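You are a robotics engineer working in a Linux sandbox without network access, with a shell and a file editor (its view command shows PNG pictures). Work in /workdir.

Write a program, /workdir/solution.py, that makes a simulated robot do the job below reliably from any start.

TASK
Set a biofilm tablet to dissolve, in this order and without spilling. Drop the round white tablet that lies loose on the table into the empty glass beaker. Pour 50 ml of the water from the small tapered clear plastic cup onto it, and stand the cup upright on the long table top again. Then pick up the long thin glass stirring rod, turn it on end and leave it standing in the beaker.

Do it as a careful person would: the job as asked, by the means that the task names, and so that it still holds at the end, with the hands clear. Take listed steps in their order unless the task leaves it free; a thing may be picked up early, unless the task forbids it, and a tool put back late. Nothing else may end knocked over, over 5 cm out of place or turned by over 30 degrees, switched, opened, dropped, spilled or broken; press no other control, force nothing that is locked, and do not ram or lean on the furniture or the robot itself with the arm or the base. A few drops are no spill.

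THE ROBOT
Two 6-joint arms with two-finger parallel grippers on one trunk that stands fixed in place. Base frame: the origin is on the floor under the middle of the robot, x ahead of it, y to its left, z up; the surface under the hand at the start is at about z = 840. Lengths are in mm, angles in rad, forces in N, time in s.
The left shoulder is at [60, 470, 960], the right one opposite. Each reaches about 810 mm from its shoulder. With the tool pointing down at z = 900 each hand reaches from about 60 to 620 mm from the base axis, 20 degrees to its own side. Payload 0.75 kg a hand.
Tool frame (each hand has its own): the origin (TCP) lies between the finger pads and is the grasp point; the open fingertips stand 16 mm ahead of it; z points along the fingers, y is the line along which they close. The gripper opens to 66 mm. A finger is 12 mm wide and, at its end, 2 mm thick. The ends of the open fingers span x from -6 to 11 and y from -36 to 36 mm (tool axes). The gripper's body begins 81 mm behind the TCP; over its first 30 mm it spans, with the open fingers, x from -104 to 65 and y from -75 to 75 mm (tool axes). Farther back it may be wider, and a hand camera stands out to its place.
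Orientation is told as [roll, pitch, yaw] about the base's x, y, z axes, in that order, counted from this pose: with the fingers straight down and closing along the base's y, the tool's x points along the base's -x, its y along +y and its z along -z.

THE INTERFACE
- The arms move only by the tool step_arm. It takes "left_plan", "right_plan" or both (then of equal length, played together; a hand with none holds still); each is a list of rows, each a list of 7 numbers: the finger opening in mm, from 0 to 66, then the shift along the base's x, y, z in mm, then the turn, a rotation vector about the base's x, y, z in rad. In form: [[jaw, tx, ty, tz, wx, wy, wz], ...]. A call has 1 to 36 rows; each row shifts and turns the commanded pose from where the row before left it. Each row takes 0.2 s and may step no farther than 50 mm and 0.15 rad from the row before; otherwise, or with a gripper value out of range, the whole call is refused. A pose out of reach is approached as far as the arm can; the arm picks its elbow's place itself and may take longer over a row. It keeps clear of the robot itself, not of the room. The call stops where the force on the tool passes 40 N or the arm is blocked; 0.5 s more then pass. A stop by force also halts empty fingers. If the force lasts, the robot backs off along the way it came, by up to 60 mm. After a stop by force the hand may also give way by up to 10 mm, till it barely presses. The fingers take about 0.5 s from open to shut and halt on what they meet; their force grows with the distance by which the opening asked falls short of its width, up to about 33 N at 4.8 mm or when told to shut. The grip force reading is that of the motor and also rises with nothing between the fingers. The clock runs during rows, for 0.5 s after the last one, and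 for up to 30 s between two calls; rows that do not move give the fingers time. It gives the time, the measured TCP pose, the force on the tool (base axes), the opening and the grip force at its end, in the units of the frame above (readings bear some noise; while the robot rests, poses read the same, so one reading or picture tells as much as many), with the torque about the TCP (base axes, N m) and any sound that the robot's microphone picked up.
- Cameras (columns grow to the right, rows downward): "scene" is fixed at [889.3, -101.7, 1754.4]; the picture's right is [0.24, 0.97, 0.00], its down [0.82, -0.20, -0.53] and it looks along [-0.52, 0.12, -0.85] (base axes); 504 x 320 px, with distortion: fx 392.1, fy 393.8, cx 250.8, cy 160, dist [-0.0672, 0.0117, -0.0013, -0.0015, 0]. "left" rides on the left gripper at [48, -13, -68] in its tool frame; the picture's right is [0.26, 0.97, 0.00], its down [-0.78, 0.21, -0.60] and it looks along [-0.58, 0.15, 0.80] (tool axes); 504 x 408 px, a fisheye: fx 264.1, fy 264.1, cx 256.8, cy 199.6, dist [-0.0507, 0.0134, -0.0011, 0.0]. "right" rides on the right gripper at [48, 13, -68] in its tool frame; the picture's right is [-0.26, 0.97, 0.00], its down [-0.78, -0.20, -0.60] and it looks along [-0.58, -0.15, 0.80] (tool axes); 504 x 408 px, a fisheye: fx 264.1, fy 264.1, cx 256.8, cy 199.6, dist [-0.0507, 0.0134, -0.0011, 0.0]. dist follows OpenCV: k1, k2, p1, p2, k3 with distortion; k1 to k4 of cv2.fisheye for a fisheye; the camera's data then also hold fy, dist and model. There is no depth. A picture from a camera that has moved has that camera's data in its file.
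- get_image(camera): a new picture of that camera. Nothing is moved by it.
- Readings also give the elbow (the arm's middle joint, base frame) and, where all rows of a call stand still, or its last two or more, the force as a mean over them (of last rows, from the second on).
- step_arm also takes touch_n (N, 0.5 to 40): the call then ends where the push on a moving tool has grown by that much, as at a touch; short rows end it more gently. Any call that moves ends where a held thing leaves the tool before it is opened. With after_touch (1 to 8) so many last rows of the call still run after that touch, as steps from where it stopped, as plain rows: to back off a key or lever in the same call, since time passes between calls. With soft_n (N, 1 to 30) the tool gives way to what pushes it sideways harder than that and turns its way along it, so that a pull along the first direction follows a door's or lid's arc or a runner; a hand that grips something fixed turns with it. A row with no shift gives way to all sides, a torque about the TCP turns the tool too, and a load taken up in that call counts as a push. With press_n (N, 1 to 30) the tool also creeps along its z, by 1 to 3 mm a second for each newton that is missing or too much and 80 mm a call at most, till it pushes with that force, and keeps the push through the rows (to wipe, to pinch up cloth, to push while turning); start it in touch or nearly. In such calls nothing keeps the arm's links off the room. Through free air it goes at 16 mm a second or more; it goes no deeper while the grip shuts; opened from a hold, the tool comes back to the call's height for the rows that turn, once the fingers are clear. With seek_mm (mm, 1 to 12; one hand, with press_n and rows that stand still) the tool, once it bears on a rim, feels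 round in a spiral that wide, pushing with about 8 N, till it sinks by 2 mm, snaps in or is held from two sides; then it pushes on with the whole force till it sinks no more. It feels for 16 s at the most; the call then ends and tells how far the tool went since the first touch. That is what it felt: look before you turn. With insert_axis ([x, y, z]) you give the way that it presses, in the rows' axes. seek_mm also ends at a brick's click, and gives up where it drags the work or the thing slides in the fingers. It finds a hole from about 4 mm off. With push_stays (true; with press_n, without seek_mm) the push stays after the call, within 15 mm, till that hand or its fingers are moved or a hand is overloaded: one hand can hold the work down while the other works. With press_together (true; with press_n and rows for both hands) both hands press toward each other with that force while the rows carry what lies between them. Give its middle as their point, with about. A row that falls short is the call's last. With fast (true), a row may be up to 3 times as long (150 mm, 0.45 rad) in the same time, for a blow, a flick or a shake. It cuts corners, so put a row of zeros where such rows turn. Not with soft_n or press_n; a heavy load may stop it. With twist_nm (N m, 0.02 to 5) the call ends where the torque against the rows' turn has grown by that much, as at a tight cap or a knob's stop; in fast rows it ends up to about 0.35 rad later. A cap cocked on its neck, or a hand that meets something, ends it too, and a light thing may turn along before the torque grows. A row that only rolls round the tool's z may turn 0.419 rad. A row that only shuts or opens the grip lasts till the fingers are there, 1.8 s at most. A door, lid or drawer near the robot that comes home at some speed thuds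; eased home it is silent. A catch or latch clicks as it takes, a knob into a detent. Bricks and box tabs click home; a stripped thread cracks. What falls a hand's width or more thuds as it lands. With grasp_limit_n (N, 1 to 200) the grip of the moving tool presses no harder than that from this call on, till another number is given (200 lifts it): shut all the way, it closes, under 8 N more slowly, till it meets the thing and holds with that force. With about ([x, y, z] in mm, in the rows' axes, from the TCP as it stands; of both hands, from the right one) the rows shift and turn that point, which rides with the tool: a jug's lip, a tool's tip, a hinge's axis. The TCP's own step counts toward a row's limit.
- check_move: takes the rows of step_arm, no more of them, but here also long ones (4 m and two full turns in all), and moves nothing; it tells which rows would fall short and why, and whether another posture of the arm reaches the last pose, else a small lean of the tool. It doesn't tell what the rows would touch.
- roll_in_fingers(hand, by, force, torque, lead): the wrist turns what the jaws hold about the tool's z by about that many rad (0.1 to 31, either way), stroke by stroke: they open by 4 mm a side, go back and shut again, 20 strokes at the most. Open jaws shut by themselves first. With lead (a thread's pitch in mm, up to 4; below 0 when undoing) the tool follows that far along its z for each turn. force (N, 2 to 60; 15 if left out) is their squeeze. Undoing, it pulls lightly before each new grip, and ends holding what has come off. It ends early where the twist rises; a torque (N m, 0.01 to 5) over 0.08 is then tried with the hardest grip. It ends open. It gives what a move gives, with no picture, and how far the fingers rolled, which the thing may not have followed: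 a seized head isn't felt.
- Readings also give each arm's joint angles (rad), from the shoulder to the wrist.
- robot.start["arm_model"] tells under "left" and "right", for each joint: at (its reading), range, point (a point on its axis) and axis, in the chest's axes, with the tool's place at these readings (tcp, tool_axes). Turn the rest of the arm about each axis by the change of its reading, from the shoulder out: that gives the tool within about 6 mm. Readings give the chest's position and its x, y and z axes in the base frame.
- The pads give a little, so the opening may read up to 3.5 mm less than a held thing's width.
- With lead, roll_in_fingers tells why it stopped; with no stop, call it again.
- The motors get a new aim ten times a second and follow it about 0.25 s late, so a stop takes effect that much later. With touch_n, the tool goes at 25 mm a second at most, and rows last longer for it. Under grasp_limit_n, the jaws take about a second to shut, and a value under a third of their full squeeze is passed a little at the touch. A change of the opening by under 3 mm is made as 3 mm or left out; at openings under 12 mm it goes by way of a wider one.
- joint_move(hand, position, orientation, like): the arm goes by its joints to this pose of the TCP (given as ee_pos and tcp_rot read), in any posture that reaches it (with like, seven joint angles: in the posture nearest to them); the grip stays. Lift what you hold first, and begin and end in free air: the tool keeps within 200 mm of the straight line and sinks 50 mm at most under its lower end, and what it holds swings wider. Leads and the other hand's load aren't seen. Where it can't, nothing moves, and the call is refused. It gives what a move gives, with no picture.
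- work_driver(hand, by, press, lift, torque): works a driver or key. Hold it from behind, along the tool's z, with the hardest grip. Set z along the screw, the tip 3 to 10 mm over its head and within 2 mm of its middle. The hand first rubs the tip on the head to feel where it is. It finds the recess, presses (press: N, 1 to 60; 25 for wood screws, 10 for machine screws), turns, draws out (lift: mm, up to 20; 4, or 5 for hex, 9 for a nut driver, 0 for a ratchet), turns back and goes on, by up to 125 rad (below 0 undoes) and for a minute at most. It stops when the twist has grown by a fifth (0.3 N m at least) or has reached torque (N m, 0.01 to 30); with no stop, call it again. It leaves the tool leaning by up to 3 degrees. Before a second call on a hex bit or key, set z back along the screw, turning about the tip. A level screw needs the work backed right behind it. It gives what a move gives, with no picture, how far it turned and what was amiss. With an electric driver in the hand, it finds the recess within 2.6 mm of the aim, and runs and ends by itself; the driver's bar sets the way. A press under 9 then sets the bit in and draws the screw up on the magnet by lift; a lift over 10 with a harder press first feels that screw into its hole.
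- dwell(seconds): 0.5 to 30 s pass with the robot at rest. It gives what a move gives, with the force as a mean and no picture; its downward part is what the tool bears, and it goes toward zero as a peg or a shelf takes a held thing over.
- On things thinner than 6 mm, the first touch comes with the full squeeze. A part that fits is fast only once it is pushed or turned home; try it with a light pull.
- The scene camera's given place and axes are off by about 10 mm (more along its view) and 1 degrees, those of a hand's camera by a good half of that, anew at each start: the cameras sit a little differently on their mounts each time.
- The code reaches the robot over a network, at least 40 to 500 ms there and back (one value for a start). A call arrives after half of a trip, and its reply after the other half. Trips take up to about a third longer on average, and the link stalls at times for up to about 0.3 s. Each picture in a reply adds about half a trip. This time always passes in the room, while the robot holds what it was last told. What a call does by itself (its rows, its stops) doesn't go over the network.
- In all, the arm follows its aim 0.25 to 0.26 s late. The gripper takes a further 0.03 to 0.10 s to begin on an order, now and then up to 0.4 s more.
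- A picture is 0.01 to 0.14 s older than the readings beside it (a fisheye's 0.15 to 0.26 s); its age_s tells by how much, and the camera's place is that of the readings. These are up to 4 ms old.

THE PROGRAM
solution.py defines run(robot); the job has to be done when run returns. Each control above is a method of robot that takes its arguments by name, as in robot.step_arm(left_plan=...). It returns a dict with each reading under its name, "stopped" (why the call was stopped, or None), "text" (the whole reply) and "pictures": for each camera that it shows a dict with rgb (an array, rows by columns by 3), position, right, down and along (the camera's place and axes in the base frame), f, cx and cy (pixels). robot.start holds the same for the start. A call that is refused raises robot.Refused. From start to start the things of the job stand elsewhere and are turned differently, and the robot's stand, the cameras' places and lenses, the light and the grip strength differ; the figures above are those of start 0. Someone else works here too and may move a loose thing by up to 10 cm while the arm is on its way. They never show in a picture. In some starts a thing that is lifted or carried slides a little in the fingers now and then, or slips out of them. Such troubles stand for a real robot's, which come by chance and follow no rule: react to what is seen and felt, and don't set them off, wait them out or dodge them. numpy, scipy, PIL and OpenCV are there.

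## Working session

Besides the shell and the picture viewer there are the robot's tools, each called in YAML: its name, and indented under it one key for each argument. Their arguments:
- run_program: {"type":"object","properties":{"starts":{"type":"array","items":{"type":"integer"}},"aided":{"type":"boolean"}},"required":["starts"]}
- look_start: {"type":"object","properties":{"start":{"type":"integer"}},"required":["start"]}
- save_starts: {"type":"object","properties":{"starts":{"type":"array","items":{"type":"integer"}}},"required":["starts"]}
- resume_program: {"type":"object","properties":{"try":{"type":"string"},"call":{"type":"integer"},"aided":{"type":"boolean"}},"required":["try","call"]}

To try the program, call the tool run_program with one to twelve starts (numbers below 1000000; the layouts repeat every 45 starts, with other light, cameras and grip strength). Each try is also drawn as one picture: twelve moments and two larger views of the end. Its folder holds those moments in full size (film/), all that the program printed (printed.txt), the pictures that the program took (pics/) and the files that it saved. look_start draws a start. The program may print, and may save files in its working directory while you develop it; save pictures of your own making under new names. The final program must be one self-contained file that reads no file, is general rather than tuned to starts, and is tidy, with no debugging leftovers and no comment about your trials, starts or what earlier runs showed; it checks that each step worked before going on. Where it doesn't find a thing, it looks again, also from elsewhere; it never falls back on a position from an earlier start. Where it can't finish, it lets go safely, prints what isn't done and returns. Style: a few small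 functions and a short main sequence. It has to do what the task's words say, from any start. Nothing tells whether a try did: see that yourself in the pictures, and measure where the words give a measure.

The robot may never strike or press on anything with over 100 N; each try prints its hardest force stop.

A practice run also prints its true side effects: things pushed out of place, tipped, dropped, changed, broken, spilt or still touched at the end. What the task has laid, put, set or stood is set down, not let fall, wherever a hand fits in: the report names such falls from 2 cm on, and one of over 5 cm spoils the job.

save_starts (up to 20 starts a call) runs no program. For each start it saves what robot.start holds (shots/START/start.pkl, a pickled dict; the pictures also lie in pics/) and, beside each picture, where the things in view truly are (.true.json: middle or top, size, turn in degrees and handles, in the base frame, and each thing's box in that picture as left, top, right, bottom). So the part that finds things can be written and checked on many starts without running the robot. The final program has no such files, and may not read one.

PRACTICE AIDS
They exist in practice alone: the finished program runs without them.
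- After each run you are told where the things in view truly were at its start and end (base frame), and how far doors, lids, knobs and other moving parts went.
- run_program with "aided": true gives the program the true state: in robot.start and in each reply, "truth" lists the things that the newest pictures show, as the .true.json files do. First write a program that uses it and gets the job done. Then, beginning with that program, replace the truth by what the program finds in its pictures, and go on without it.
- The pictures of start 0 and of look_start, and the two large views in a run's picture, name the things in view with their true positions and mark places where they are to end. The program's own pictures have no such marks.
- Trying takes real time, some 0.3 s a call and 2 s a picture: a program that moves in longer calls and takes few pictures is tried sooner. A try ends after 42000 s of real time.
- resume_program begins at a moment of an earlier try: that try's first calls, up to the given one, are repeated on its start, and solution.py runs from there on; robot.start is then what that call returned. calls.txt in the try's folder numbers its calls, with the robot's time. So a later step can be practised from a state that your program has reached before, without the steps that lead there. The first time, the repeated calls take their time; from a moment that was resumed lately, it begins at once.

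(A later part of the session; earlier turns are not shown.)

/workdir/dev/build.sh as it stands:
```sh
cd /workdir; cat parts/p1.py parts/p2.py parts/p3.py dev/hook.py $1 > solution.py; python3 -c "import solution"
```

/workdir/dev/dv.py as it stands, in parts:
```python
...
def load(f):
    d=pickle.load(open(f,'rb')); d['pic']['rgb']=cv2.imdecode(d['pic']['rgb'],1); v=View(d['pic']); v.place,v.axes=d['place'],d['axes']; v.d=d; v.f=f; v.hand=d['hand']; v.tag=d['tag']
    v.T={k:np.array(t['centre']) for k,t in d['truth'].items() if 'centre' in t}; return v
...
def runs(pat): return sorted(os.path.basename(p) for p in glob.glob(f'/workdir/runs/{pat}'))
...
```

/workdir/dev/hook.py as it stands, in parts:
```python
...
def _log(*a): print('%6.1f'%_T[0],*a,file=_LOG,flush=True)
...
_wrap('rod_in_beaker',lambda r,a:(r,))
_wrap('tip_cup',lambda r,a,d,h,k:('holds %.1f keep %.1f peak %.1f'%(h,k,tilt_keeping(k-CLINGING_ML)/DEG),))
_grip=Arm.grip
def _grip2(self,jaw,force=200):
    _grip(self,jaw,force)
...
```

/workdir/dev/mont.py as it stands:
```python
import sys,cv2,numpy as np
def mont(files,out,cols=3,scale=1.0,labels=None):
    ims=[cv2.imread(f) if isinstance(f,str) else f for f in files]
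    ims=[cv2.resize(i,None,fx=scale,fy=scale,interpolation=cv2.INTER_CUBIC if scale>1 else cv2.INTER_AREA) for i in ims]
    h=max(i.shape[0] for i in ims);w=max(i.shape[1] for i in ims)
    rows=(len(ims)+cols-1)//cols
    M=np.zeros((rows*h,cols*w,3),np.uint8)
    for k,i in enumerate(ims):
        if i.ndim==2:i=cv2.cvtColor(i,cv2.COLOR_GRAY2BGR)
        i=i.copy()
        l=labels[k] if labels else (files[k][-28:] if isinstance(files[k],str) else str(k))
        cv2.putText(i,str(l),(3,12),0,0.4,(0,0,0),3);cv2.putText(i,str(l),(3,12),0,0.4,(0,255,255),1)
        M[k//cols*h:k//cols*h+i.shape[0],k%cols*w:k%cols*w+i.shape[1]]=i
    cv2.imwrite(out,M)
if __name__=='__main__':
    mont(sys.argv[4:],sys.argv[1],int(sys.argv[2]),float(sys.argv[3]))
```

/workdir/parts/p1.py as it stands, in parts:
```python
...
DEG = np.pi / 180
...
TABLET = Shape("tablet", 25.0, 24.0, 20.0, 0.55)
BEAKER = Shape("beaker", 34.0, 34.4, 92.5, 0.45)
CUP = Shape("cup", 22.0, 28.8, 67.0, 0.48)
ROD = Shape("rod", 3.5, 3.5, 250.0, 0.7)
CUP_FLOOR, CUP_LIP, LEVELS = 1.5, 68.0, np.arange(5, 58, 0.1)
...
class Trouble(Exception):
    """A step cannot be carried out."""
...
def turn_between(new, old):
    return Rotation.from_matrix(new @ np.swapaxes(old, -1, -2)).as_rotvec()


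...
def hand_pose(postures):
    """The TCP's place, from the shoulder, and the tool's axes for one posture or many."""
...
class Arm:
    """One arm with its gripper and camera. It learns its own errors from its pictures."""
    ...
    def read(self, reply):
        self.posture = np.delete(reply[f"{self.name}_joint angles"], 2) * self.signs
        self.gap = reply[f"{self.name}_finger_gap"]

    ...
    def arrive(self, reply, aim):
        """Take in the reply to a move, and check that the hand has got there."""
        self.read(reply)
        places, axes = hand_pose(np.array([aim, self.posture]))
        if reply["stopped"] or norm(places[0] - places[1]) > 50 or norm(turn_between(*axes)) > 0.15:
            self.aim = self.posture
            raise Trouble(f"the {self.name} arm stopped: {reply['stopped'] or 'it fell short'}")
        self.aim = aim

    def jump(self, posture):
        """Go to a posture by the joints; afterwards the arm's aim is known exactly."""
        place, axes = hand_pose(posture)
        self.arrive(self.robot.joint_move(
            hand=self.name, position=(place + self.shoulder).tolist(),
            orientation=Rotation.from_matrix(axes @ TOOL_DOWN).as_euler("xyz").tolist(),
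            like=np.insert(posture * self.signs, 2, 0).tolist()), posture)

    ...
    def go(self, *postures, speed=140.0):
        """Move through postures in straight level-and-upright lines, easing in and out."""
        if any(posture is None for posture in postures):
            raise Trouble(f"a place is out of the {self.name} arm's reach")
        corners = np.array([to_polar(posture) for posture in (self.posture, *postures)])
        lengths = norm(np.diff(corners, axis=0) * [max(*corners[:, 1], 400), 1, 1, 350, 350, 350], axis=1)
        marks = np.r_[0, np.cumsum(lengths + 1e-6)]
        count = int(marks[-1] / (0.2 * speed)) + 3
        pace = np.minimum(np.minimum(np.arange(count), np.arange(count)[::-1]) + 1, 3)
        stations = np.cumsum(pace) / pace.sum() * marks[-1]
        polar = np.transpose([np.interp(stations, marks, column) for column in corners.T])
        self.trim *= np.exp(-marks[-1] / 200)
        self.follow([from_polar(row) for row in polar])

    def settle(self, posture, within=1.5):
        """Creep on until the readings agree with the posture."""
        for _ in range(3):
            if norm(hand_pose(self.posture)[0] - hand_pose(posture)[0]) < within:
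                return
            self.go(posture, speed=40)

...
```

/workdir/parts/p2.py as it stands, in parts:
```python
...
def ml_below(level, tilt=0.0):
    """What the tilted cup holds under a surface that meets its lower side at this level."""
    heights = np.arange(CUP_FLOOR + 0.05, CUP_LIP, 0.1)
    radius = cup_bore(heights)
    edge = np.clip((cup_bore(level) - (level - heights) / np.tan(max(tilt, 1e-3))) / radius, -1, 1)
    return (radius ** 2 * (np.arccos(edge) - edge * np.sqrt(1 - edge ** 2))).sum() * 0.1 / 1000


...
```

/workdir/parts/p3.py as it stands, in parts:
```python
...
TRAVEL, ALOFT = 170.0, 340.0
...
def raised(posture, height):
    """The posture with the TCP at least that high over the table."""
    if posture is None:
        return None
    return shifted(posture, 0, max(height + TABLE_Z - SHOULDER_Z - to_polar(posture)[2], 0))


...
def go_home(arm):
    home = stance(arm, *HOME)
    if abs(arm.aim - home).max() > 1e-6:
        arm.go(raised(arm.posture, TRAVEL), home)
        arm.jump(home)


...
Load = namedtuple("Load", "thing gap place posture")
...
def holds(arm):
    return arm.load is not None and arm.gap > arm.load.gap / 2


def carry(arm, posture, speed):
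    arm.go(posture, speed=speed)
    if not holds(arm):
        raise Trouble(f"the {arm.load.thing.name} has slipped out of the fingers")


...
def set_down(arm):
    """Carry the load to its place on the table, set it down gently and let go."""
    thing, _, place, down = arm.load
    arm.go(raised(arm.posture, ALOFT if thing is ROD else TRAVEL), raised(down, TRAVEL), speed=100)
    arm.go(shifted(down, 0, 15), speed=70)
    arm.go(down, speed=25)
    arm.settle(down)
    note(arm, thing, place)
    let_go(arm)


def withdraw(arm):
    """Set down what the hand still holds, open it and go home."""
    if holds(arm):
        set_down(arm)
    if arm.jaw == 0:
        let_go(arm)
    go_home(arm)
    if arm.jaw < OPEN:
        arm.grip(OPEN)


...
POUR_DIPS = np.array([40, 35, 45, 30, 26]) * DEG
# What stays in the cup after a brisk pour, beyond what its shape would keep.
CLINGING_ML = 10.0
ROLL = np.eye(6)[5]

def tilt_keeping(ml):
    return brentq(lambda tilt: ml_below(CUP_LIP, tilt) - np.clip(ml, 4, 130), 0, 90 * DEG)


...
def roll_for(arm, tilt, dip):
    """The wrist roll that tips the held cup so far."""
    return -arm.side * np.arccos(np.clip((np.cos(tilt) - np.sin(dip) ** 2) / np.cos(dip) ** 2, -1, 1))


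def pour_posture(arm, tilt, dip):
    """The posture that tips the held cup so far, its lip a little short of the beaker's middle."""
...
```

```bash
cd /workdir && cat > dev/r13.py <<'E'


def _restore(robot,path):
    d=_pk.load(open(path,'rb'))
    start=_pk.load(open('/workdir/shots/13/start.pkl','rb'))
    class R: pass
    R.start=start
    arms=[Arm(R,'left'),Arm(R,'right')]; arms[0].other,arms[1].other=arms[1],arms[0]
    for a in arms: a.robot=robot
    a=arms[d['hand']=='right']
    a.errors,a.drift,a.mount,a.posture,a.aim,a.seam_x,a.gap=d['errors'],d['drift'],d['mount'],d['posture'],d['aim'],d['seam_x'],d['gap']
    a.places={{'cup':CUP,'beaker':BEAKER,'tablet':TABLET,'rod':ROD}[k]:p for k,p in d['places'].items()}
    return a
_arr=Arm.arrive
def _arr2(self,reply,aim):
    print(reply['time_s'],'aim',aim/DEG,'got',np.array(reply[self.name+'_joint angles'])/DEG,reply[self.name+'_ee_pos'],hand_pose(aim)[0]+self.shoulder, reply[self.name+'_tcp_rot'],reply['stopped'])
    print('    ',[l for l in reply['text'].split('\n') if not l.startswith(('time_s','left_','right_','chest','right joints allow'))])
    _arr(self,reply,aim)
Arm.arrive=_arr2
def run(robot):
    arm=_restore(robot,'/workdir/runs/030_start13/views/024.pkl'); arm.jaw=0
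    arm.places[BEAKER]=np.array([603.2,13.8,840]); arm.load=Load(CUP,54,None,None)
    dip=26*DEG; content=73.3; keep=23.3
    ready, peak = tilt_keeping(content) - 12 * DEG, tilt_keeping(keep - CLINGING_ML)
    swing = roll_for(arm, peak, dip) - roll_for(arm, ready, dip)
    posture = pour_posture(arm, peak, dip)
    above,goal=posture * (1 - ROLL), posture - swing * ROLL
    print(above/DEG,goal/DEG)
    try:
        carry(arm, above, 70); carry(arm, goal, 45); arm.settle(goal)
    except Trouble as t: print(t)
E
ls shots/13/start.pkl && sh dev/build.sh dev/r13.py
```

```text
shots/13/start.pkl
```

resume_program:
  try: "030_start13"
  call: 80

```text
start 13: the program ran to its end; ended at 216 s after 5 calls; force stops 0; side effects: dosing cup is still touched; picture: runs/031_start13/film.png
truly, at the start (base frame, mm): pool tablet middle [416.0, 34.0, 850.0], turned 102.0 degrees; lab beaker middle [606.0, 14.0, 887.0], turned 41.0 degrees; dosing cup middle [478.0, 280.0, 874.0], turned -173.0 degrees; patio table top [590.0, -400.0, 840.0], turned -90.0 degrees; stirring rod middle [350.0, -140.0, 843.0], turned -117.0 degrees; sample cell middle [550.0, -333.0, 872.0], turned -90.0 degrees
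truly, at the end (base frame, mm): pool tablet middle [609.0, 11.0, 854.0], turned 116.0 degrees; lab beaker middle [606.0, 13.0, 887.0], turned 40.0 degrees; dosing cup middle [650.0, 41.0, 984.0], turned 157.0 degrees; patio table top [590.0, -400.0, 840.0], turned -90.0 degrees; stirring rod middle [350.0, -140.0, 843.0], turned -117.0 degrees; vinyl sample middle [750.0, 40.0, 849.0], turned -87.0 degrees; dipping dish middle [740.0, 210.0, 855.0], turned -90.0 degrees; concrete sample middle [750.0, -180.0, 852.0], turned -92.0 degrees; sample cell middle [562.0, -371.0, 872.0], turned -90.0 degrees; sample cell middle [574.0, -409.0, 872.0], turned -90.0 degrees; sample cell middle [550.0, -333.0, 872.0], turned -90.0 degrees; cleaning cloth middle [703.0, 383.0, 843.0], its own corners [[610.0, 480.0, 843.0], [604.0, 296.0, 843.0], [790.0, 289.0, 843.0], [795.0, 473.0, 843.0]], 100% lying open; grout brush middle [314.0, -809.0, 848.0], turned -90.0 degrees
[-35.5  43.5  56.1  -0.1  17.8   0. ] [-35.5  43.5  56.1  -0.1  17.8  33.9]
204.0 aim [-35.4  43.3  55.3  -0.1  17.3   0.2] got [35.6 43.9  0.  56.   0.  17.8 -0.1] [648.4, 49.4, 990.4] [ 651.2   49.6 1005.2] [0.004, -1.089, -0.625] None
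     ["left joints allow a turn about the tool's z of: [2.967, -2.967]"]
210.2 aim [-35.4  40.5  56.2  -0.1  17.3  34.2] got [ 35.5  43.8   0.   56.3  -0.5  17.7 -33.5] [649.0, 50.6, 989.7] [ 647.5   52.7 1032.8] [0.815, -0.826, -1.583] None
     ["left joints allow a turn about the tool's z of: [2.443, -3.665]"]
212.0 aim [-35.4  40.4  55.3  -0.1  17.4  34.2] got [ 35.5  43.8   0.   55.7  -0.3  17.7 -33.7] [649.8, 49.8, 995.3] [ 648.5   51.6 1041.9] [0.829, -0.831, -1.593] None
     ["left joints allow a turn about the tool's z of: [2.443, -3.665]"]
213.8 aim [-35.4  40.2  56.   -0.1  17.4  34.2] got [ 35.5  43.7   0.   55.7  -0.8  17.7 -33.5] [650.0, 50.3, 995.9] [ 646.9   52.3 1037.6] [0.835, -0.825, -1.598] None
     ["left joints allow a turn about the tool's z of: [2.443, -3.665]"]
215.5 aim [-35.5  40.1  56.3  -0.1  17.5  34.2] got [ 35.5  43.6   0.   56.1  -1.   17.7 -33.4] [649.1, 50.8, 993.5] [ 646.    52.5 1036.3] [0.829, -0.824, -1.593] None
     ["left joints allow a turn about the tool's z of: [2.443, -3.665]"]
```

```bash
cd /workdir && cat > dev/rp.py <<'E'


def run(robot):
    s=robot.start
    print(s['time_s'],np.array(s['left_joint angles'])/DEG,s['left_ee_pos'],s['left_tcp_rot'],s['stopped'])
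E
sh dev/build.sh dev/rp.py
```

```text
(no output)
```

resume_program:
  try: "030_start13"
  call: 85

```text
start 13: the program ran to its end; ended at 220 s after 0 calls; force stops 0; side effects: dosing cup is still touched; picture: runs/032_start13/film.png
truly, at the start (base frame, mm): pool tablet middle [416.0, 34.0, 850.0], turned 102.0 degrees; lab beaker middle [606.0, 14.0, 887.0], turned 41.0 degrees; dosing cup middle [478.0, 280.0, 874.0], turned -173.0 degrees; patio table top [590.0, -400.0, 840.0], turned -90.0 degrees; stirring rod middle [350.0, -140.0, 843.0], turned -117.0 degrees; sample cell middle [550.0, -333.0, 872.0], turned -90.0 degrees
truly, at the end (base frame, mm): pool tablet middle [609.0, 11.0, 854.0], turned 116.0 degrees; lab beaker middle [606.0, 13.0, 887.0], turned 40.0 degrees; dosing cup middle [476.0, 278.0, 1045.0], turned -171.0 degrees; patio table top [590.0, -400.0, 840.0], turned -90.0 degrees; stirring rod middle [350.0, -140.0, 843.0], turned -117.0 degrees; cleaning cloth middle [703.0, 383.0, 843.0], its own corners [[610.0, 480.0, 843.0], [604.0, 296.0, 843.0], [790.0, 289.0, 843.0], [795.0, 473.0, 843.0]], 100% lying open; sample cell middle [562.0, -371.0, 872.0], turned -90.0 degrees; dipping dish middle [740.0, 210.0, 855.0], turned -90.0 degrees; sample cell middle [574.0, -409.0, 872.0], turned -90.0 degrees; sample cell middle [550.0, -333.0, 872.0], turned -90.0 degrees; vinyl sample middle [750.0, 40.0, 849.0], turned -87.0 degrees; grout brush middle [314.0, -809.0, 848.0], turned -90.0 degrees
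219.8 [  24.6  -11.2    0.   125.7 -103.9    4.5  105.1] [480.9, 294.0, 1062.2] [0.028, -1.164, -0.377] None
```

```bash
cd /workdir && for r in runs/02[3-9]_* runs/030_*; do [ -f $r/log.txt ] && grep -q tip_cup $r/log.txt && { echo $r; grep -E "water_in_cup|tip_cup|choose pour" $r/log.txt | cut -c1-120; }; done
```

```text
runs/024_start16
 175.9 water_in_cup 80.4 [(80.4, 0.8), (80.4, 0.98)]
 197.8 find 25 beaker [485.2  57.2] 0.47 [-0.4 -1.5] tip_cup
 210.8 tip_cup holds 80.4 keep 30.4 peak 66.5
 252.7 water_in_cup 33.7 [(33.2, 0.81), (34.5, 0.81)]
runs/025_start16
 405.3 choose pour_options left [40.0, 40.0]
 415.9 water_in_cup 80.4 [(80.4, 0.82), (80.4, 0.97)]
 443.6 tip_cup holds 80.4 keep 30.4 peak 67.6
 476.5 choose pour_options left [40.0, 40.0]
 487.3 water_in_cup 31.7 [(31.2, 0.81), (32.3, 0.82)]
runs/025_start5
 154.1 choose pour_options left [40.0, 40.0]
 164.6 water_in_cup 78.2 [(78.4, 0.89), (78.2, 0.83)]
 195.4 tip_cup holds 78.2 keep 28.2 peak 68.8
 230.6 choose pour_options left [40.0, 40.0]
 241.1 water_in_cup 29.3 [(29.5, 0.56), (29.2, 0.56)]
runs/026_start24
 186.6 choose pour_options left [40.0, 40.0]
 199.1 water_in_cup 74.0 [(74.2, 0.66), (73.5, 0.96)]
 240.8 tip_cup holds 74.0 keep 24.0 peak 71.2
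 278.0 choose pour_options left [40.0, 40.0]
 290.5 water_in_cup 23.8 [(24.0, 0.77), (23.6, 0.83)]
runs/026_start28
 155.7 choose pour_options left [40.0, 40.0]
 165.7 water_in_cup 75.7 [(75.9, 0.88), (75.3, 0.97)]
 197.3 tip_cup holds 75.7 keep 25.7 peak 70.2
 231.4 choose pour_options left [40.0, 40.0]
 241.3 water_in_cup 25.7 [(25.2, 0.75), (26.3, 0.88)]
runs/027_start0
 198.7 choose pour_options left [40.0, 40.0]
 209.8 water_in_cup 73.3 [(73.7, 0.58), (72.9, 0.98)]
 247.8 tip_cup holds 73.3 keep 23.3 peak 71.6
 282.6 choose pour_options left [40.0, 40.0]
 293.6 water_in_cup 23.8 [(24.0, 0.78), (23.6, 0.88)]
runs/027_start44
 284.5 water_in_cup 82.4 [(82.4, 0.61), (82.2, 0.87)]
 346.8 choose pour_options right [40.0, 40.0]
 356.5 water_in_cup 83.1 [(82.9, 0.83), (83.5, 0.98)]
 385.0 tip_cup holds 83.1 keep 33.1 peak 66.2
 423.8 choose pour_options right [40.0, 40.0]
 433.4 water_in_cup 36.0 [(35.8, 0.63), (36.4, 0.53)]
runs/027_start8
 164.4 choose pour_options right [40.0, 40.0]
 174.6 water_in_cup 75.7 [(75.5, 0.74), (75.9, 0.97)]
 209.2 tip_cup holds 75.7 keep 25.7 peak 70.2
 244.0 choose pour_options right [40.0, 40.0]
 254.1 water_in_cup 25.0 [(25.0, 0.86), (24.9, 0.89)]
runs/029_start25
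 159.1 choose pour_options left 40.0
 169.3 water_in_cup 80.8 [(81.3, 0.81), (79.9, 0.98)]
 204.5 tip_cup holds 80.8 keep 30.8 peak 67.3
 235.8 choose pour_options left 40.0
runs/029_start27
 336.7 water_in_cup 78.6 [(79.5, 0.81), (78.6, 0.9)]
 383.6 choose pour_options right 40.0
 395.1 water_in_cup 79.3 [(79.3, 0.84), (79.3, 0.98)]
 435.1 tip_cup holds 79.3 keep 29.3 peak 68.2
 536.4 choose pour_options right 40.0
 548.9 water_in_cup 28.8 [(29.0, 0.81), (28.8, 0.87)]
runs/029_start6
 170.8 water_in_cup 74.0 [(74.8, 0.62), (73.5, 0.93)]
 214.2 choose pour_options right 40.0
 223.7 water_in_cup 75.1 [(75.3, 0.73), (74.6, 0.96)]
 253.6    nofix 29 ['bring', 'tip_cup'] 1009.0
 260.9 tip_cup holds 75.1 keep 25.1 peak 70.6
 293.0 choose pour_options right 40.0
 334.0 water_in_cup 24.0 [(24.0, 0.84), (24.0, 0.84)]
runs/029_start9
 180.0 choose pour_options left 40.0
 190.7 water_in_cup 84.2 [(84.0, 0.83), (84.2, 0.95)]
 231.0 tip_cup holds 84.2 keep 34.2 peak 65.6
runs/030_start2
 187.3 choose pour_options left 26.0
 198.7 water_in_cup 81.1 [(81.1, 0.84), (81.1, 0.91)]
 237.5 tip_cup holds 81.1 keep 31.1 peak 67.2
 272.4 choose pour_options left 26.0
 283.5 water_in_cup 35.2 [(35.0, 0.67), (35.4, 0.78)]
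 332.6 tip_cup holds 35.2 keep 31.1 peak 67.2
 367.5 choose pour_options left 26.0
 378.6 water_in_cup 33.7 [(33.7, 0.6), (33.7, 0.69)]
runs/030_start27
 209.7 water_in_cup 78.6 [(79.5, 0.82), (78.2, 0.89)]
 262.7 choose pour_options right 40.0
 274.1 water_in_cup 79.7 [(79.5, 0.8), (79.7, 0.98)]
 315.8 tip_cup holds 79.7 keep 29.7 peak 67.9
 361.2 choose pour_options right 40.0
 372.7 water_in_cup 28.3 [(28.4, 0.84), (28.3, 0.88)]
runs/030_start9
 174.4 choose pour_options left 40.0
 185.2 water_in_cup 84.5 [(84.7, 0.87), (84.5, 0.96)]
 219.1 tip_cup holds 84.5 keep 34.5 peak 65.5
 253.2 choose pour_options left 40.0
 263.8 water_in_cup 38.4 [(38.1, 0.6), (38.6, 0.72)]
```

```bash
cd /workdir && cat > /tmp/a.py <<'E'
exec(open('/workdir/dev/dv.py').read())
D=np.array([(65.5,38.4),(66.2,36.0),(66.5,33.7),(67.2,35.2),(67.6,31.7),(67.9,28.3),(68.2,28.8),(68.8,29.3),(70.2,25.7),(70.2,25.0),(70.6,24.0),(71.2,23.8),(71.6,23.8)])
for p,r in D: print(p,r,'geom %.1f'%ml_below(CUP_LIP,p*DEG),'extra deg %.1f'%(p-tilt_keeping(r)/DEG))
g=np.array([ml_below(CUP_LIP,p*DEG) for p in D[:,0]]); print(np.polyfit(g,D[:,1],1)*100)
for ex in (5.5,6,6.5): print(ex, D[:,1]-[ml_below(CUP_LIP,(p-ex)*DEG) for p in D[:,0]])
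print(D[:,1]-(g+10)); print(D[:,1]-g*1.56)
E
python3 /tmp/a.py
```

```text
65.5 38.4 geom 24.4 extra deg 6.4
66.2 36.0 geom 23.0 extra deg 6.0
66.5 33.7 geom 22.5 extra deg 5.3
67.2 35.2 geom 21.1 extra deg 6.7
67.6 31.7 geom 20.3 extra deg 5.5
67.9 28.3 geom 19.8 extra deg 4.3
68.2 28.8 geom 19.2 extra deg 4.8
68.8 29.3 geom 18.1 extra deg 5.6
70.2 25.7 geom 15.7 extra deg 5.3
70.2 25.0 geom 15.7 extra deg 5.0
70.6 24.0 geom 15.0 extra deg 4.9
71.2 23.8 geom 14.0 extra deg 5.4
71.6 23.8 geom 13.3 extra deg 5.8
[134.1 453.1]
5.5 [ 2.1  1.3 -0.4  2.7  0.1 -2.6 -1.5  0.3 -0.4 -1.1 -1.2 -0.2  0.6]
6 [ 0.9  0.1 -1.5  1.6 -1.  -3.7 -2.6 -0.8 -1.4 -2.1 -2.3 -1.2 -0.4]
6.5 [-0.3 -1.  -2.6  0.5 -2.1 -4.9 -3.7 -1.9 -2.5 -3.2 -3.3 -2.3 -1.4]
[ 4.   3.   1.2  4.1  1.4 -1.5 -0.4  1.2  0.  -0.7 -1.  -0.2  0.5]
[ 0.3  0.  -1.3  2.3 -0.  -2.6 -1.2  1.   1.3  0.6  0.6  2.   3. ]
```

```bash
cd /workdir && python3 - <<'E'
import re
p=open('parts/p1.py').read()
p=p.replace("norm(places[0] - places[1]) > 50 or norm(turn_between(*axes)) > 0.15:","norm(places[0] - places[1]) > 80 or norm(turn_between(*axes)) > 0.2:")
p=p.replace('''            raise Trouble(f"a place is out of the {self.name} arm's reach")
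        corners''','''            raise Trouble(f"a place is out of the {self.name} arm's reach")
        if abs(self.posture[3] - self.aim[3]) > 0.4:  # a straight wrist has wound itself up
            self.jump(self.aim)
        corners''')
p=p.replace('''    def settle(self, posture, within=1.5):''','''    def park(self, *postures, speed=140.0):
        """Move through postures into free air, and make sure of the arm's aim there."""
        self.go(*postures, speed=speed)
        self.jump(postures[-1])

    def settle(self, posture, within=1.5):''')
open('parts/p1.py','w').write(p)
p=open('parts/p3.py').read()
p=p.replace('''        arm.go(raised(arm.posture, TRAVEL), home)
        arm.jump(home)
''','''        arm.park(raised(arm.posture, TRAVEL), home)
''')
p=p.replace("    arm.go(raised(arm.posture, ALOFT if thing is ROD else TRAVEL), raised(down, TRAVEL), speed=100)","    arm.go(raised(arm.posture, TRAVEL), raised(down, TRAVEL), speed=100)")
p=p.replace('''    if holds(arm):
        set_down(arm)
    if arm.jaw == 0:''','''    if holds(arm):
        arm.park(raised(arm.posture, ALOFT if arm.load.thing is ROD else TRAVEL), speed=70)
        set_down(arm)
    if arm.jaw == 0:''')
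p=p.replace('''# What stays in the cup after a brisk pour, beyond what its shape would keep.
CLINGING_ML = 10.0
''','''# Water stands a little over the lip before it runs, so the cup is tipped this much farther.
OVERTIP = 5.7 * DEG
''')
p=p.replace("tilt_keeping(keep - CLINGING_ML)","tilt_keeping(keep) + OVERTIP")
open('parts/p3.py','w').write(p)
p=open('dev/hook.py').read()
p=p.replace("tilt_keeping(k-CLINGING_ML)/DEG","(tilt_keeping(k)+OVERTIP)/DEG")
p=p.replace("_grip=Arm.grip\n","""_arr=Arm.arrive
def _arr2(self,reply,aim):
    try: _arr(self,reply,aim)
    finally:
        d=norm(hand_pose(aim)[0]-hand_pose(self.posture)[0])
        if d>45 or abs(aim[3]-self.posture[3])>0.1: _log('   lag %.0f'%d,aim/DEG,self.posture/DEG)
Arm.arrive=_arr2
_grip=Arm.grip
""")
open('dev/hook.py','w').write(p)
E
sh dev/build.sh dev/none.py; cat > /tmp/a.py <<'E'
exec(open('/workdir/dev/dv.py').read())
for r in runs('030_*')+runs('029_*'):
    m=0
    for f in sorted(glob.glob(f'/workdir/runs/{r}/views/*.pkl')):
        d=pickle.load(open(f,'rb')); t=abs(d['posture'][3]-d['aim'][3])/DEG
        if t>3: print(r,f[-7:],d['tag'][:2],d['posture']/DEG,d['aim']/DEG)
E
python3 /tmp/a.py
```

```text
030_start13 023.pkl ['close_in', 'gauge_cup'] [-22.8  -4.5 137.3   3.1  -1.2  -4. ] [-22.8  -4.6 136.7   0.   -2.   -1.3]
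030_start2 023.pkl ['close_in', 'gauge_cup'] [-29.7 -10.2 143.1  -5.2  -3.    6.5] [-29.6 -10.  142.6  -0.   -3.8   1.4]
030_start9 023.pkl ['close_in', 'gauge_cup'] [-20.8  -6.8 139.5   4.1  -0.2  -8. ] [-20.7  -6.6 138.8   0.   -0.7  -4. ]
030_start9 029.pkl ['close_in', 'gauge_cup'] [-21.2  -7.3 139.7   3.3   0.1  -7.3] [-21.2  -7.3 139.3   0.   -0.2  -4.1]
029_start25 023.pkl ['close_in', 'gauge_cup'] [-14.9 -25.  155.3  -3.7  -0.5   0.8] [-14.6 -24.5 155.3   0.   -1.5  -2.9]
029_start42 040.pkl ['close_in', 'gauge_cup'] [-23.5  11.2 116.    3.1   2.8   2.9] [-23.6  11.  115.2  -0.    2.3   6. ]
029_start42 072.pkl ['close_in', 'gauge_cup'] [-23.5  11.5 116.    3.8   2.5   2.6] [-23.5  11.2 115.4  -0.    1.8   6.4]
029_start6 032.pkl ['close_in', 'gauge_cup'] [ 49.8  -5.4 130.3  -4.2   3.5  10.6] [ 49.8  -5.4 130.4   0.    3.3   6.1]
029_start6 033.pkl ['close_in', 'gauge_cup'] [ 49.7   2.  129.   -5.7  -2.3  11.6] [ 49.7   2.  128.1  -0.   -2.6   6. ]
```

run_program:
  starts: [13,25,42,43]

```text
start 13: the program ran to its end; ended at 369 s after 140 calls; force stops 0; side effects: none; picture: runs/033_start13/film.png
truly, at the start (base frame, mm): pool tablet middle [416.0, 34.0, 850.0], turned 102.0 degrees; lab beaker middle [606.0, 14.0, 887.0], turned 41.0 degrees; dosing cup middle [478.0, 280.0, 874.0], turned -173.0 degrees; patio table top [590.0, -400.0, 840.0], turned -90.0 degrees; stirring rod middle [350.0, -140.0, 843.0], turned -117.0 degrees; sample cell middle [550.0, -333.0, 872.0], turned -90.0 degrees
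truly, at the end (base frame, mm): lab beaker middle [606.0, 13.0, 887.0], turned 41.0 degrees; dosing cup middle [478.0, 280.0, 874.0], turned -173.0 degrees; patio table top [590.0, -400.0, 840.0], turned -90.0 degrees; stirring rod middle [640.0, -14.0, 957.0], turned -32.0 degrees; sample cell middle [562.0, -371.0, 872.0], turned -90.0 degrees; sample cell middle [574.0, -409.0, 872.0], turned -90.0 degrees; sample cell middle [550.0, -333.0, 872.0], turned -90.0 degrees; grout brush middle [314.0, -809.0, 848.0], turned -90.0 degrees
Poured 51 ml.
Done.

start 25: the program ran to its end; ended at 582 s after 242 calls; force stops 0; side effects: none; picture: runs/033_start25/film.png
truly, at the start (base frame, mm): pool tablet middle [414.0, 193.0, 850.0], turned -141.0 degrees; lab beaker middle [537.0, 191.0, 887.0], turned 74.0 degrees; dosing cup middle [415.0, 366.0, 874.0], turned -26.0 degrees; patio table top [590.0, -300.0, 840.0], turned -90.0 degrees; stirring rod middle [536.0, -19.0, 843.0], turned -40.0 degrees; grout brush middle [314.0, -709.0, 848.0], turned -90.0 degrees; sample cell middle [574.0, -292.0, 872.0], turned -90.0 degrees; sample cell middle [562.0, -254.0, 872.0], turned -90.0 degrees
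truly, at the end (base frame, mm): lab beaker middle [538.0, 191.0, 887.0], turned 74.0 degrees; dosing cup middle [414.0, 366.0, 874.0], turned -26.0 degrees; patio table top [590.0, -300.0, 840.0], turned -90.0 degrees; stirring rod middle [552.0, 240.0, 960.0], turned -106.0 degrees; grout brush middle [314.0, -709.0, 848.0], turned -90.0 degrees; sample cell middle [574.0, -292.0, 872.0], turned -90.0 degrees; sample cell middle [562.0, -254.0, 872.0], turned -90.0 degrees; sample cell middle [550.0, -216.0, 872.0], turned -90.0 degrees; power key middle [560.0, -732.0, 878.0], slid to -0.0 (shut 0.0, open 2.0)
truly, parts that move: power key slides from 0 (shut) to 2 (open) mm: -0 at the start, -0 to -0 on the way, -0 at the end
Trouble: the fingers missed the tablet.
Trouble: the tablet is gone from its place.
Trouble: things are not where they were around the cup.
Poured 50 ml.
Done.

start 42: the program ran to its end; ended at 517 s after 183 calls; force stops 0; side effects: none; picture: runs/033_start42/film.png
truly, at the start (base frame, mm): pool tablet middle [362.0, 313.0, 850.0], turned -56.0 degrees; lab beaker middle [468.0, 118.0, 887.0], turned 168.0 degrees; dosing cup middle [582.0, 253.0, 874.0], turned -83.0 degrees; patio table top [590.0, -250.0, 840.0], turned -90.0 degrees; stirring rod middle [497.0, 51.0, 843.0], turned -1.0 degrees; sample cell middle [550.0, -178.0, 872.0], turned -90.0 degrees; sample cell middle [562.0, -216.0, 872.0], turned -90.0 degrees; sample cell middle [574.0, -254.0, 872.0], turned -90.0 degrees
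truly, at the end (base frame, mm): lab beaker middle [467.0, 117.0, 887.0], turned 168.0 degrees; dosing cup middle [583.0, 251.0, 874.0], turned -83.0 degrees; patio table top [590.0, -250.0, 840.0], turned -90.0 degrees; stirring rod middle [434.0, 84.0, 959.0], turned 46.0 degrees; grout brush middle [314.0, -659.0, 848.0], turned -90.0 degrees; sample cell middle [574.0, -254.0, 872.0], turned -90.0 degrees; power key middle [560.0, -682.0, 878.0], slid to -0.0 (shut 0.0, open 2.0); sample cell middle [562.0, -216.0, 872.0], turned -90.0 degrees; zero key middle [560.0, -710.0, 878.0], slid to -0.0 (shut 0.0, open 2.0); sample cell middle [550.0, -178.0, 872.0], turned -90.0 degrees; read key middle [560.0, -738.0, 878.0], slid to -0.0 (shut 0.0, open 2.0); biofilm spray trigger middle [560.0, -823.0, 1065.0], turned to -0.0 degrees (shut 0.0, open 20.0)
truly, parts that move: power key slides from 0 (shut) to 2 (open) mm: -0 at the start, -0 to -0 on the way, -0 at the end; zero key slides from 0 (shut) to 2 (open) mm: -0 at the start, -0 to -0 on the way, -0 at the end; read key slides from 0 (shut) to 2 (open) mm: -0 at the start, -0 to -0 on the way, -0 at the end; biofilm spray trigger turns from 0 (shut) to 20 (open) degrees: -0 at the start, -0 to -0 on the way, -0 at the end
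Trouble: things are not where they were around the cup.
Poured 52 ml.
Done.

start 43: the program ran to its end; ended at 636 s after 218 calls; force stops 0; side effects: none; picture: runs/033_start43/film.png
truly, at the start (base frame, mm): pool tablet middle [289.0, 34.0, 850.0], turned 149.0 degrees; lab beaker middle [460.0, 15.0, 887.0], turned 87.0 degrees; dosing cup middle [551.0, 124.0, 874.0], turned 138.0 degrees; patio table top [590.0, -300.0, 840.0], turned -90.0 degrees; stirring rod middle [514.0, -100.0, 843.0], turned 157.0 degrees
truly, at the end (base frame, mm): lab beaker middle [460.0, 15.0, 887.0], turned 87.0 degrees; dosing cup middle [553.0, 123.0, 874.0], turned 131.0 degrees; patio table top [590.0, -300.0, 840.0], turned -90.0 degrees; stirring rod middle [420.0, -4.0, 958.0], turned -153.0 degrees; sample cell middle [562.0, -376.0, 872.0], turned -90.0 degrees; sample cell middle [550.0, -338.0, 872.0], turned -90.0 degrees; sample cell middle [574.0, -414.0, 872.0], turned -90.0 degrees; grout brush middle [314.0, -709.0, 848.0], turned -90.0 degrees; power key middle [560.0, -732.0, 878.0], slid to -0.0 (shut 0.0, open 2.0)
truly, parts that move: power key slides from 0 (shut) to 2 (open) mm: -0 at the start, -0 to -0 on the way, -0 at the end
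Trouble: things are not where they were around the tablet.
Trouble: things are not where they were around the cup.
Poured 48 ml.
Done.
```

```bash
cd /workdir; for s in 25 42 43; do echo == $s; cut -c1-170 runs/033_start$s/log.txt | tail -n +9; done; grep -E "lag|water|tip_cup h|choose" runs/033_start13/log.txt
```

```text
== 25
  93.5 find 12 beaker [533.4 195.5] 0.89 [-0.4  0.7] locate
  93.5 tablet_in_beaker False
  96.0 find 13 beaker [533.6 196. ] 0.81 [0.2 0.5] locate
  98.9 find 14 tablet [411.9 196.4] 0.79 [-0.1 -1.2] locate
  98.9 choose tablet_options left [80.0, 0.0, 80.0]
 105.6 find 15 tablet [410.9 196.6] 0.79 [-1.   0.2] close_in
 108.1 find 16 tablet [411.6 195.3] 0.78 [ 0.7 -1.3] close_in
 116.3 grip left 0.4 [-3.5  2.5  2.6] tcp [408.9 195.5 858.9]
 116.3 TROUBLE the fingers missed the tablet
 132.7 find 17 beaker [533.5 195.3] 0.85 [-0.1 -0.7] locate
 132.7 tablet_in_beaker False
 135.1 find 18 beaker [534.  195.4] 0.86 [0.5 0.1] locate
 138.1 find 19 tablet [347.9 180.6] 0.44 [-63.7 -14.7] locate
 140.2 find 20 tablet [348.9 180.3] 0.44 [-62.7 -15. ] locate
 142.9 find 21 tablet [283.6  67.3] 0.00 [-128. -128.] locate
 146.2 find 22 tablet [348.9 179.2] 0.61 [-62.7 -16.1] locate
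 146.2 TROUBLE the tablet is gone from its place
 156.4 find 23 beaker [533.6 196.1] 0.90 [-0.4  0.7] locate
 156.4 tablet_in_beaker False
 227.0 find 29 tablet [346.5 182.5] 0.79  survey
 227.0 find 35 tablet [343.7 169.1] 0.76  survey
 233.6 find 36 beaker [533.8 195.2] 0.82 [ 0.2 -0.9] locate
 237.2 find 37 tablet [346.4 180.1] 0.79 [-0.1 -2.4] locate
 237.2 choose tablet_options left [80.0, 0.0, 80.0]
 243.9 find 38 tablet [347.2 180.9] 0.79 [0.8 0.8] close_in
 246.6 find 39 tablet [345.3 179. ] 0.78 [-1.9 -1.9] close_in
 253.4 grip left 48.6 [-9.1  7.   0.3] tcp [346.  177.4 862.7]
 260.0 find 40 beaker [533.7 194.5] 0.83 [-0.1 -0.7] locate
 271.4 fit_rim 41 beaker [ 0.8  0.4 -3.2] 0.55
 273.5    !! left ['heard: thud'] [-28.7  33.3  61.3  -4.   75.2   0.5] [ 23.7 -12.1   1.4]
 287.8 find 42 beaker [534.5 195.2] 0.79 [0.8 0.7] locate
 287.8 tablet_in_beaker True
 297.9 find 43 beaker [534.4 194.8] 0.85 [-0.1 -0.4] locate
 301.7 find 44 cup [412.4 368.3] 0.94 [  0.4 -10.8] locate
 301.7 choose pour_options left 40.0
 309.3 find 45 cup [409.5 367.1] 0.60 [-2.9 -1.2] close_in
 311.9 find 46 cup [409.6 366.8] 0.25 [ 0.1 -0.3] close_in
 311.9 TROUBLE things are not where they were around the cup
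 385.9 find 52 cup [412.3 368.5] 0.85  survey
 385.9 find 58 cup [408.4 352.2] 0.41  survey
 385.9 find 52 tablet [532.4 192.6] 0.73  survey
 385.9 find 58 tablet [526.  183.1] 0.51  survey
 395.1 find 59 beaker [534.3 193.4] 0.78 [-4.8 -2.7] locate
 398.9 find 60 cup [412.5 367.2] 0.97 [ 0.2 -1.3] locate
 398.9 choose pour_options left 40.0
 406.5 find 61 cup [410.1 366.5] 0.74 [-2.4 -0.7] close_in
 409.1 find 62 cup [409.1 366.7] 0.27 [-1.   0.2] close_in
 409.1 fit_rim 61 cup [ 4.  -0.8 -1.2] 0.80
 409.1 fit_rim 62 cup [ 4.6 -2.2 -1.4] 0.67
 409.1 water_in_cup 80.8 [(81.5, 0.79), (79.9, 0.98)]
 416.8 grip left 53.6 [ 2.5  0.  -5.1] tcp [409.4 365.8 887.9]
 423.9 find 63 beaker [533.9 192.3] 0.54 [-3.  -0.7] locate
 436.5 fit_rim 64 beaker [ 1.2 -0.2 -1. ] 0.62
 443.8 tip_cup holds 80.8 keep 30.8 peak 68.2
 470.4 find 65 beaker [533.5 193. ] 0.90 [-0.4  0.7] locate
 474.1 find 66 cup [411.5 367.4] 1.01 [2.4 0.7] locate
 474.1 choose pour_options left 40.0
 481.7 find 67 cup [410.  366.2] 0.70 [-1.5 -1.2] close_in
 484.2 find 68 cup [408.2 365.8] 0.31 [-1.8 -0.4] close_in
 484.2 fit_rim 67 cup [ 4.8 -0.4 -1.2] 0.78
 484.2 fit_rim 68 cup [ 5.  -1.6 -1.2] 0.66
 484.2 water_in_cup 30.6 [(31.0, 0.74), (30.4, 0.78)]
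 495.1 find 69 beaker [533.5 193.9] 0.92 [-0.7  1. ] locate
 495.1 choose rod_options left [[[0.8, -0.6, -0.0], 185, 35.0, 0.0], 35.0, 172.0]
 502.8 find 70 rod [531.  -17.4] 0.79 [-1.8 -3.7] close_in
 506.1 find 71 rod [534.9 -20.5] 0.91 [ 3.9 -3.1] close_in
 514.4 grip left 5.7 [ 12.4 -12.1  -0.2] tcp [485.7  20.8 855.3]
 521.2 find 72 beaker [533.7 192.4] 0.73 [ 0.2 -1.5] locate
 537.4 fit_rim 73 beaker [-0.2  3.2 -7.2] 0.53
 570.6 leaning_rod_score 0.79
 570.6 rod_in_beaker True
== 42
 106.7 find 12 beaker [461.3 116. ] 0.73 [ 0.8 -1. ] locate
 106.7 tablet_in_beaker False
 109.7 find 13 beaker [461.2 115.6] 0.83 [-0.1 -0.4] locate
 114.1 find 14 tablet [358.2 310.3] 0.73 [-0.7 -1. ] locate
 114.1 choose tablet_options left [85.0, 0.0, 85.0]
 122.0 find 15 tablet [359.3 310.7] 0.78 [1.1 0.4] close_in
 125.1 find 16 tablet [357.2 310.3] 0.77 [-2.1 -0.4] close_in
 132.8 grip left 48.0 [ 8.6 -3.2 -0.4] tcp [357.9 308.9 861.5]
 140.9 find 17 beaker [461.1 115.8] 0.76 [-0.1  0.2] locate
 154.1 fit_rim 18 beaker [ 0.  -0.8 -1.6] 0.56
 156.8    !! left ['heard: thud'] [-41.8  34.9  57.8   2.   82.2   4.6] [-0.2  0.1 -7.1]
 173.1 find 19 beaker [461.  115.4] 0.70 [-0.1 -0.4] locate
 173.1 tablet_in_beaker True
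 185.1 find 20 beaker [460.9 115.5] 0.62 [-0.1  0.1] locate
 189.0 find 21 cup [573.2 251.6] 1.02 [ 0.2 -1.2] locate
 189.0 choose pour_options left 40.0
 197.6 find 22 cup [571.7 252.6] 0.36 [-1.5  1. ] close_in
 200.7 find 23 cup [573.8 250.2] 0.28 [ 2.1 -2.4] close_in
 200.7 fit_rim 22 cup [ 1.   1.2 -1.2] 0.47
 200.7 fit_rim 23 cup [ 0.   0.4 -0.2] 0.51
 200.7 water_in_cup 82.2 [(82.6, 0.54), (81.7, 0.65)]
 210.5 grip left 54.1 [10.4 -4.   0.3] tcp [571.2 250.7 886.4]
 218.3 find 24 beaker [461.1 116.2] 0.58 [0.2 0.7] locate
 237.6 fit_rim 25 beaker [-0.6 -1.   0. ] 0.59
 246.3 tip_cup holds 82.2 keep 32.2 peak 67.5
 273.9 find 26 beaker [460.7 116.1] 0.85 [-0.4 -0.1] locate
 277.8 find 27 cup [573.7 250.4] 1.02 [-0.1  0.2] locate
 277.8 choose pour_options left 40.0
 286.3 find 28 cup [573.3 251.1] 0.35 [-0.4  0.7] close_in
 289.4 find 29 cup [574.  250.7] 0.26 [ 0.7 -0.4] close_in
 289.4 TROUBLE things are not where they were around the cup
 373.0 find 35 tablet [461.3 115. ] 0.59  survey
 373.0 find 41 tablet [456.6 117.6] 0.46  survey
 373.0 find 35 cup [573.9 251.4] 0.78  survey
 373.0 find 41 cup [ 708.3 -197.4] 0.28  survey
 382.7 find 42 beaker [460.3 116. ] 0.85 [-0.4 -0.1] locate
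 386.7 find 43 cup [573.8 249.6] 1.05 [-0.1 -1.8] locate
 386.7 choose pour_options left 40.0
 395.4 find 44 cup [573.1 251.4] 0.40 [-0.7  1.8] close_in
 398.5 find 45 cup [574.6 249.9] 0.31 [ 1.5 -1.5] close_in
 398.5 fit_rim 44 cup [ 1.2  1.  -1.2] 0.45
 398.5 fit_rim 45 cup [ 1.  -0.4 -0.4] 0.53
 398.5 water_in_cup 29.9 [(32.5, 0.46), (29.7, 0.41)]
 411.8 find 46 beaker [460.8 115.6] 0.83 [ 0.5 -0.4] locate
 411.8 choose rod_options left [[[1.0, -0.0, 0.0], 185, 25.0, 0.0], 25.0, -172.0]
 421.9 find 47 rod [491.   49.1] 0.88 [ 1.  -1.5] close_in
 421.9 find 47 beaker [460.7 114.9] 0.62 [-0.1 -0.7] <genexpr>
 426.0 find 48 rod [494.   50.4] 0.94 [3.  1.4] close_in
 434.5 grip left 5.9 [ 1.9 -8.5 14.1] tcp [431.9  51.1 856.5]
 444.0 find 49 beaker [460.4 115.2] 0.83 [-2.1 -0.7] locate
 467.3    lag 4 [ -45.     1.4  112.2   -0.     0.8 -166.2] [ -45.1    1.5  112.4   -9.3    1.  -156.8]
 467.3 fit_rim 50 beaker [-2.2  7.  -4.2] 0.39
 470.2    lag 4 [ -45.     1.4  112.2   -0.     0.8 -166.2] [ -45.1    1.5  112.4  -10.7    1.  -155.4]
 503.8 leaning_rod_score 0.70
 503.8 rod_in_beaker True
== 43
 110.0 find 12 beaker [456.8  18. ] 0.81 [ 0.2 -0.7] locate
 110.0 tablet_in_beaker False
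 113.0 find 13 beaker [456.7  18.2] 0.80 [-0.1  0.2] locate
 117.0 find 14 tablet [288.2  36.5] 0.79 [-0.4 -0.4] locate
 117.0 choose tablet_options left [65.0, 0.0, 65.0]
 125.0 find 15 tablet [287.8  36.4] 0.79 [-0.4 -0.1] close_in
 128.2 find 16 tablet [282.9 -37.1] 0.46 [ -4.9 -73.5] close_in
 128.2 TROUBLE things are not where they were around the tablet
 142.8 find 17 beaker [456.5  19.4] 0.83 [-2.1 -0.1] locate
 142.8 tablet_in_beaker False
 224.2 find 23 tablet [282.7 -35.9] 0.79  survey
 224.2 find 29 tablet [283.  -41.2] 0.77  survey
 232.3 find 30 beaker [457.3  17.9] 0.73 [ 0.8 -1.5] locate
 236.3 find 31 tablet [282.6 -38. ] 0.79 [-0.1 -2.1] locate
 236.3 choose tablet_options left [65.0, 0.0, 65.0]
 244.5 find 32 tablet [283.6 -38.4] 0.79 [ 1.  -0.4] close_in
 247.8 find 33 tablet [283.5 -37.7] 0.77 [-0.1  0.7] close_in
 256.1 grip left 48.6 [-4.   8.3  3. ] tcp [284.  -39.2 864.3]
 262.7 find 34 beaker [456.9  18.3] 0.85 [-0.4  0.4] locate
 271.7 fit_rim 35 beaker [ 0.  -0.2 -1.2] 0.59
 293.0 find 36 beaker [456.8  19.6] 0.85 [-0.1  1.3] locate
 293.0 tablet_in_beaker True
 306.7 find 37 beaker [456.4  19.5] 0.81 [-0.4 -0.1] locate
 310.2 find 38 cup [544.2 126.5] 1.04 [-0.4  1.3] locate
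 310.2 choose pour_options left 40.0
 318.2 find 39 cup [551.1 104. ] 0.31 [  6.9 -22.5] close_in
 318.2 TROUBLE things are not where they were around the cup
 404.1 find 45 tablet [457.1  13.5] 0.68  survey
 404.1 find 51 tablet [456.   11.7] 0.61  survey
 404.1 find 45 cup [544.2 124.6] 0.95  survey
 404.1 find 51 cup [548.7 121.2] 0.31  survey
 414.7 find 52 beaker [456.9  18. ] 0.77 [ 0.5 -1.5] locate
 418.2 find 53 cup [544.4 125. ] 0.97 [0.2 0.4] locate
 418.2 choose pour_options left 40.0
 426.3 find 54 cup [543.7 125.7] 0.84 [-0.7  0.7] close_in
 429.5 find 55 cup [543.8 125.6] 0.52 [ 0.1 -0.1] close_in
 429.5 fit_rim 54 cup [ 1.2 -0.4 -0.4] 0.70
 429.5 fit_rim 55 cup [ 1.  -0.2 -0.2] 0.64
 429.5 water_in_cup 79.5 [(79.7, 0.96), (79.3, 0.94)]
 439.9 grip left 52.8 [1.8 0.  4.6] tcp [542.7 127.  885.1]
 448.1 find 56 beaker [458.2  19.9] 0.52 [1.3 1.9] locate
 464.7 fit_rim 57 beaker [-1.8 -2.   0.2] 0.69
 473.3 tip_cup holds 79.5 keep 29.5 peak 68.8
 503.7 find 58 beaker [456.4  18.1] 0.77 [-1.8 -1.8] locate
 507.3 find 59 cup [545.9 124.1] 1.03 [ 2.1 -1.5] locate
 507.3 choose pour_options left 40.0
 515.3    nofix 60 ['close_in', 'gauge_cup'] 962.0
 515.3 find 60 cup [542.4 127.1] 0.62 [-3.5  3. ] close_in
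 518.5 find 61 cup [545.1 125. ] 0.46 [ 2.7 -2.1] close_in
 518.5 fit_rim 60 cup [ 1.2 -0.8 -1.8] 0.71
 518.5 fit_rim 61 cup [ 2.2 -0.8 -0.4] 0.66
 518.5 water_in_cup 31.4 [(31.5, 0.86), (31.2, 0.93)]
 533.7 find 62 beaker [455.3  16.9] 0.64 [-0.7  1.8] locate
 533.7 choose rod_options right [[[0.9, -0.4, -0.0], 185, 0.0, 15.0], 0.0, 172.0]
 544.1 find 63 rod [509.2 -97.8] 0.99 [1.7 1.5] close_in
 544.1 find 63 cup [545.9 119.9] 0.66 [ 2.1 -5.7] <genexpr>
 548.1 find 64 rod [510.3 -97.7] 0.98 [1.1 0.1] close_in
 557.5 grip right 5.7 [-4.  -4.3 10. ] tcp [460.1 -82.3 853.7]
 566.7 find 65 beaker [455.2  16.7] 0.87 [-0.7  0.4] locate
 582.9 fit_rim 66 beaker [ 2.4  0.4 -5.8] 0.69
 622.6 leaning_rod_score 0.68
 622.6 rod_in_beaker True
 104.7 choose tablet_options left [45.0, 0.0, 35.0]
 137.3    lag 46 [-38.7  40.6  58.4  -0.2  23.6  -2.1] [-38.9  43.8  59.1   0.4  24.   -2.6]
 176.3 choose pour_options left 26.0
 186.3 water_in_cup 73.3 [(72.6, 0.85), (75.1, 0.98)]
 213.3    lag 47 [-35.2  40.6  55.1  -0.1  17.2  34.2] [-35.3  43.7  55.9  -0.3  17.5  34.2]
 220.5 tip_cup holds 73.3 keep 23.3 peak 71.8
 252.0 choose pour_options left 26.0
 261.9 water_in_cup 21.9 [(21.2, 0.92), (23.1, 0.91)]
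 274.7 choose rod_options right [[[0.5, 0.9, 0.0], 185, 12.0, 0.0], 12.0, -172.0]
```

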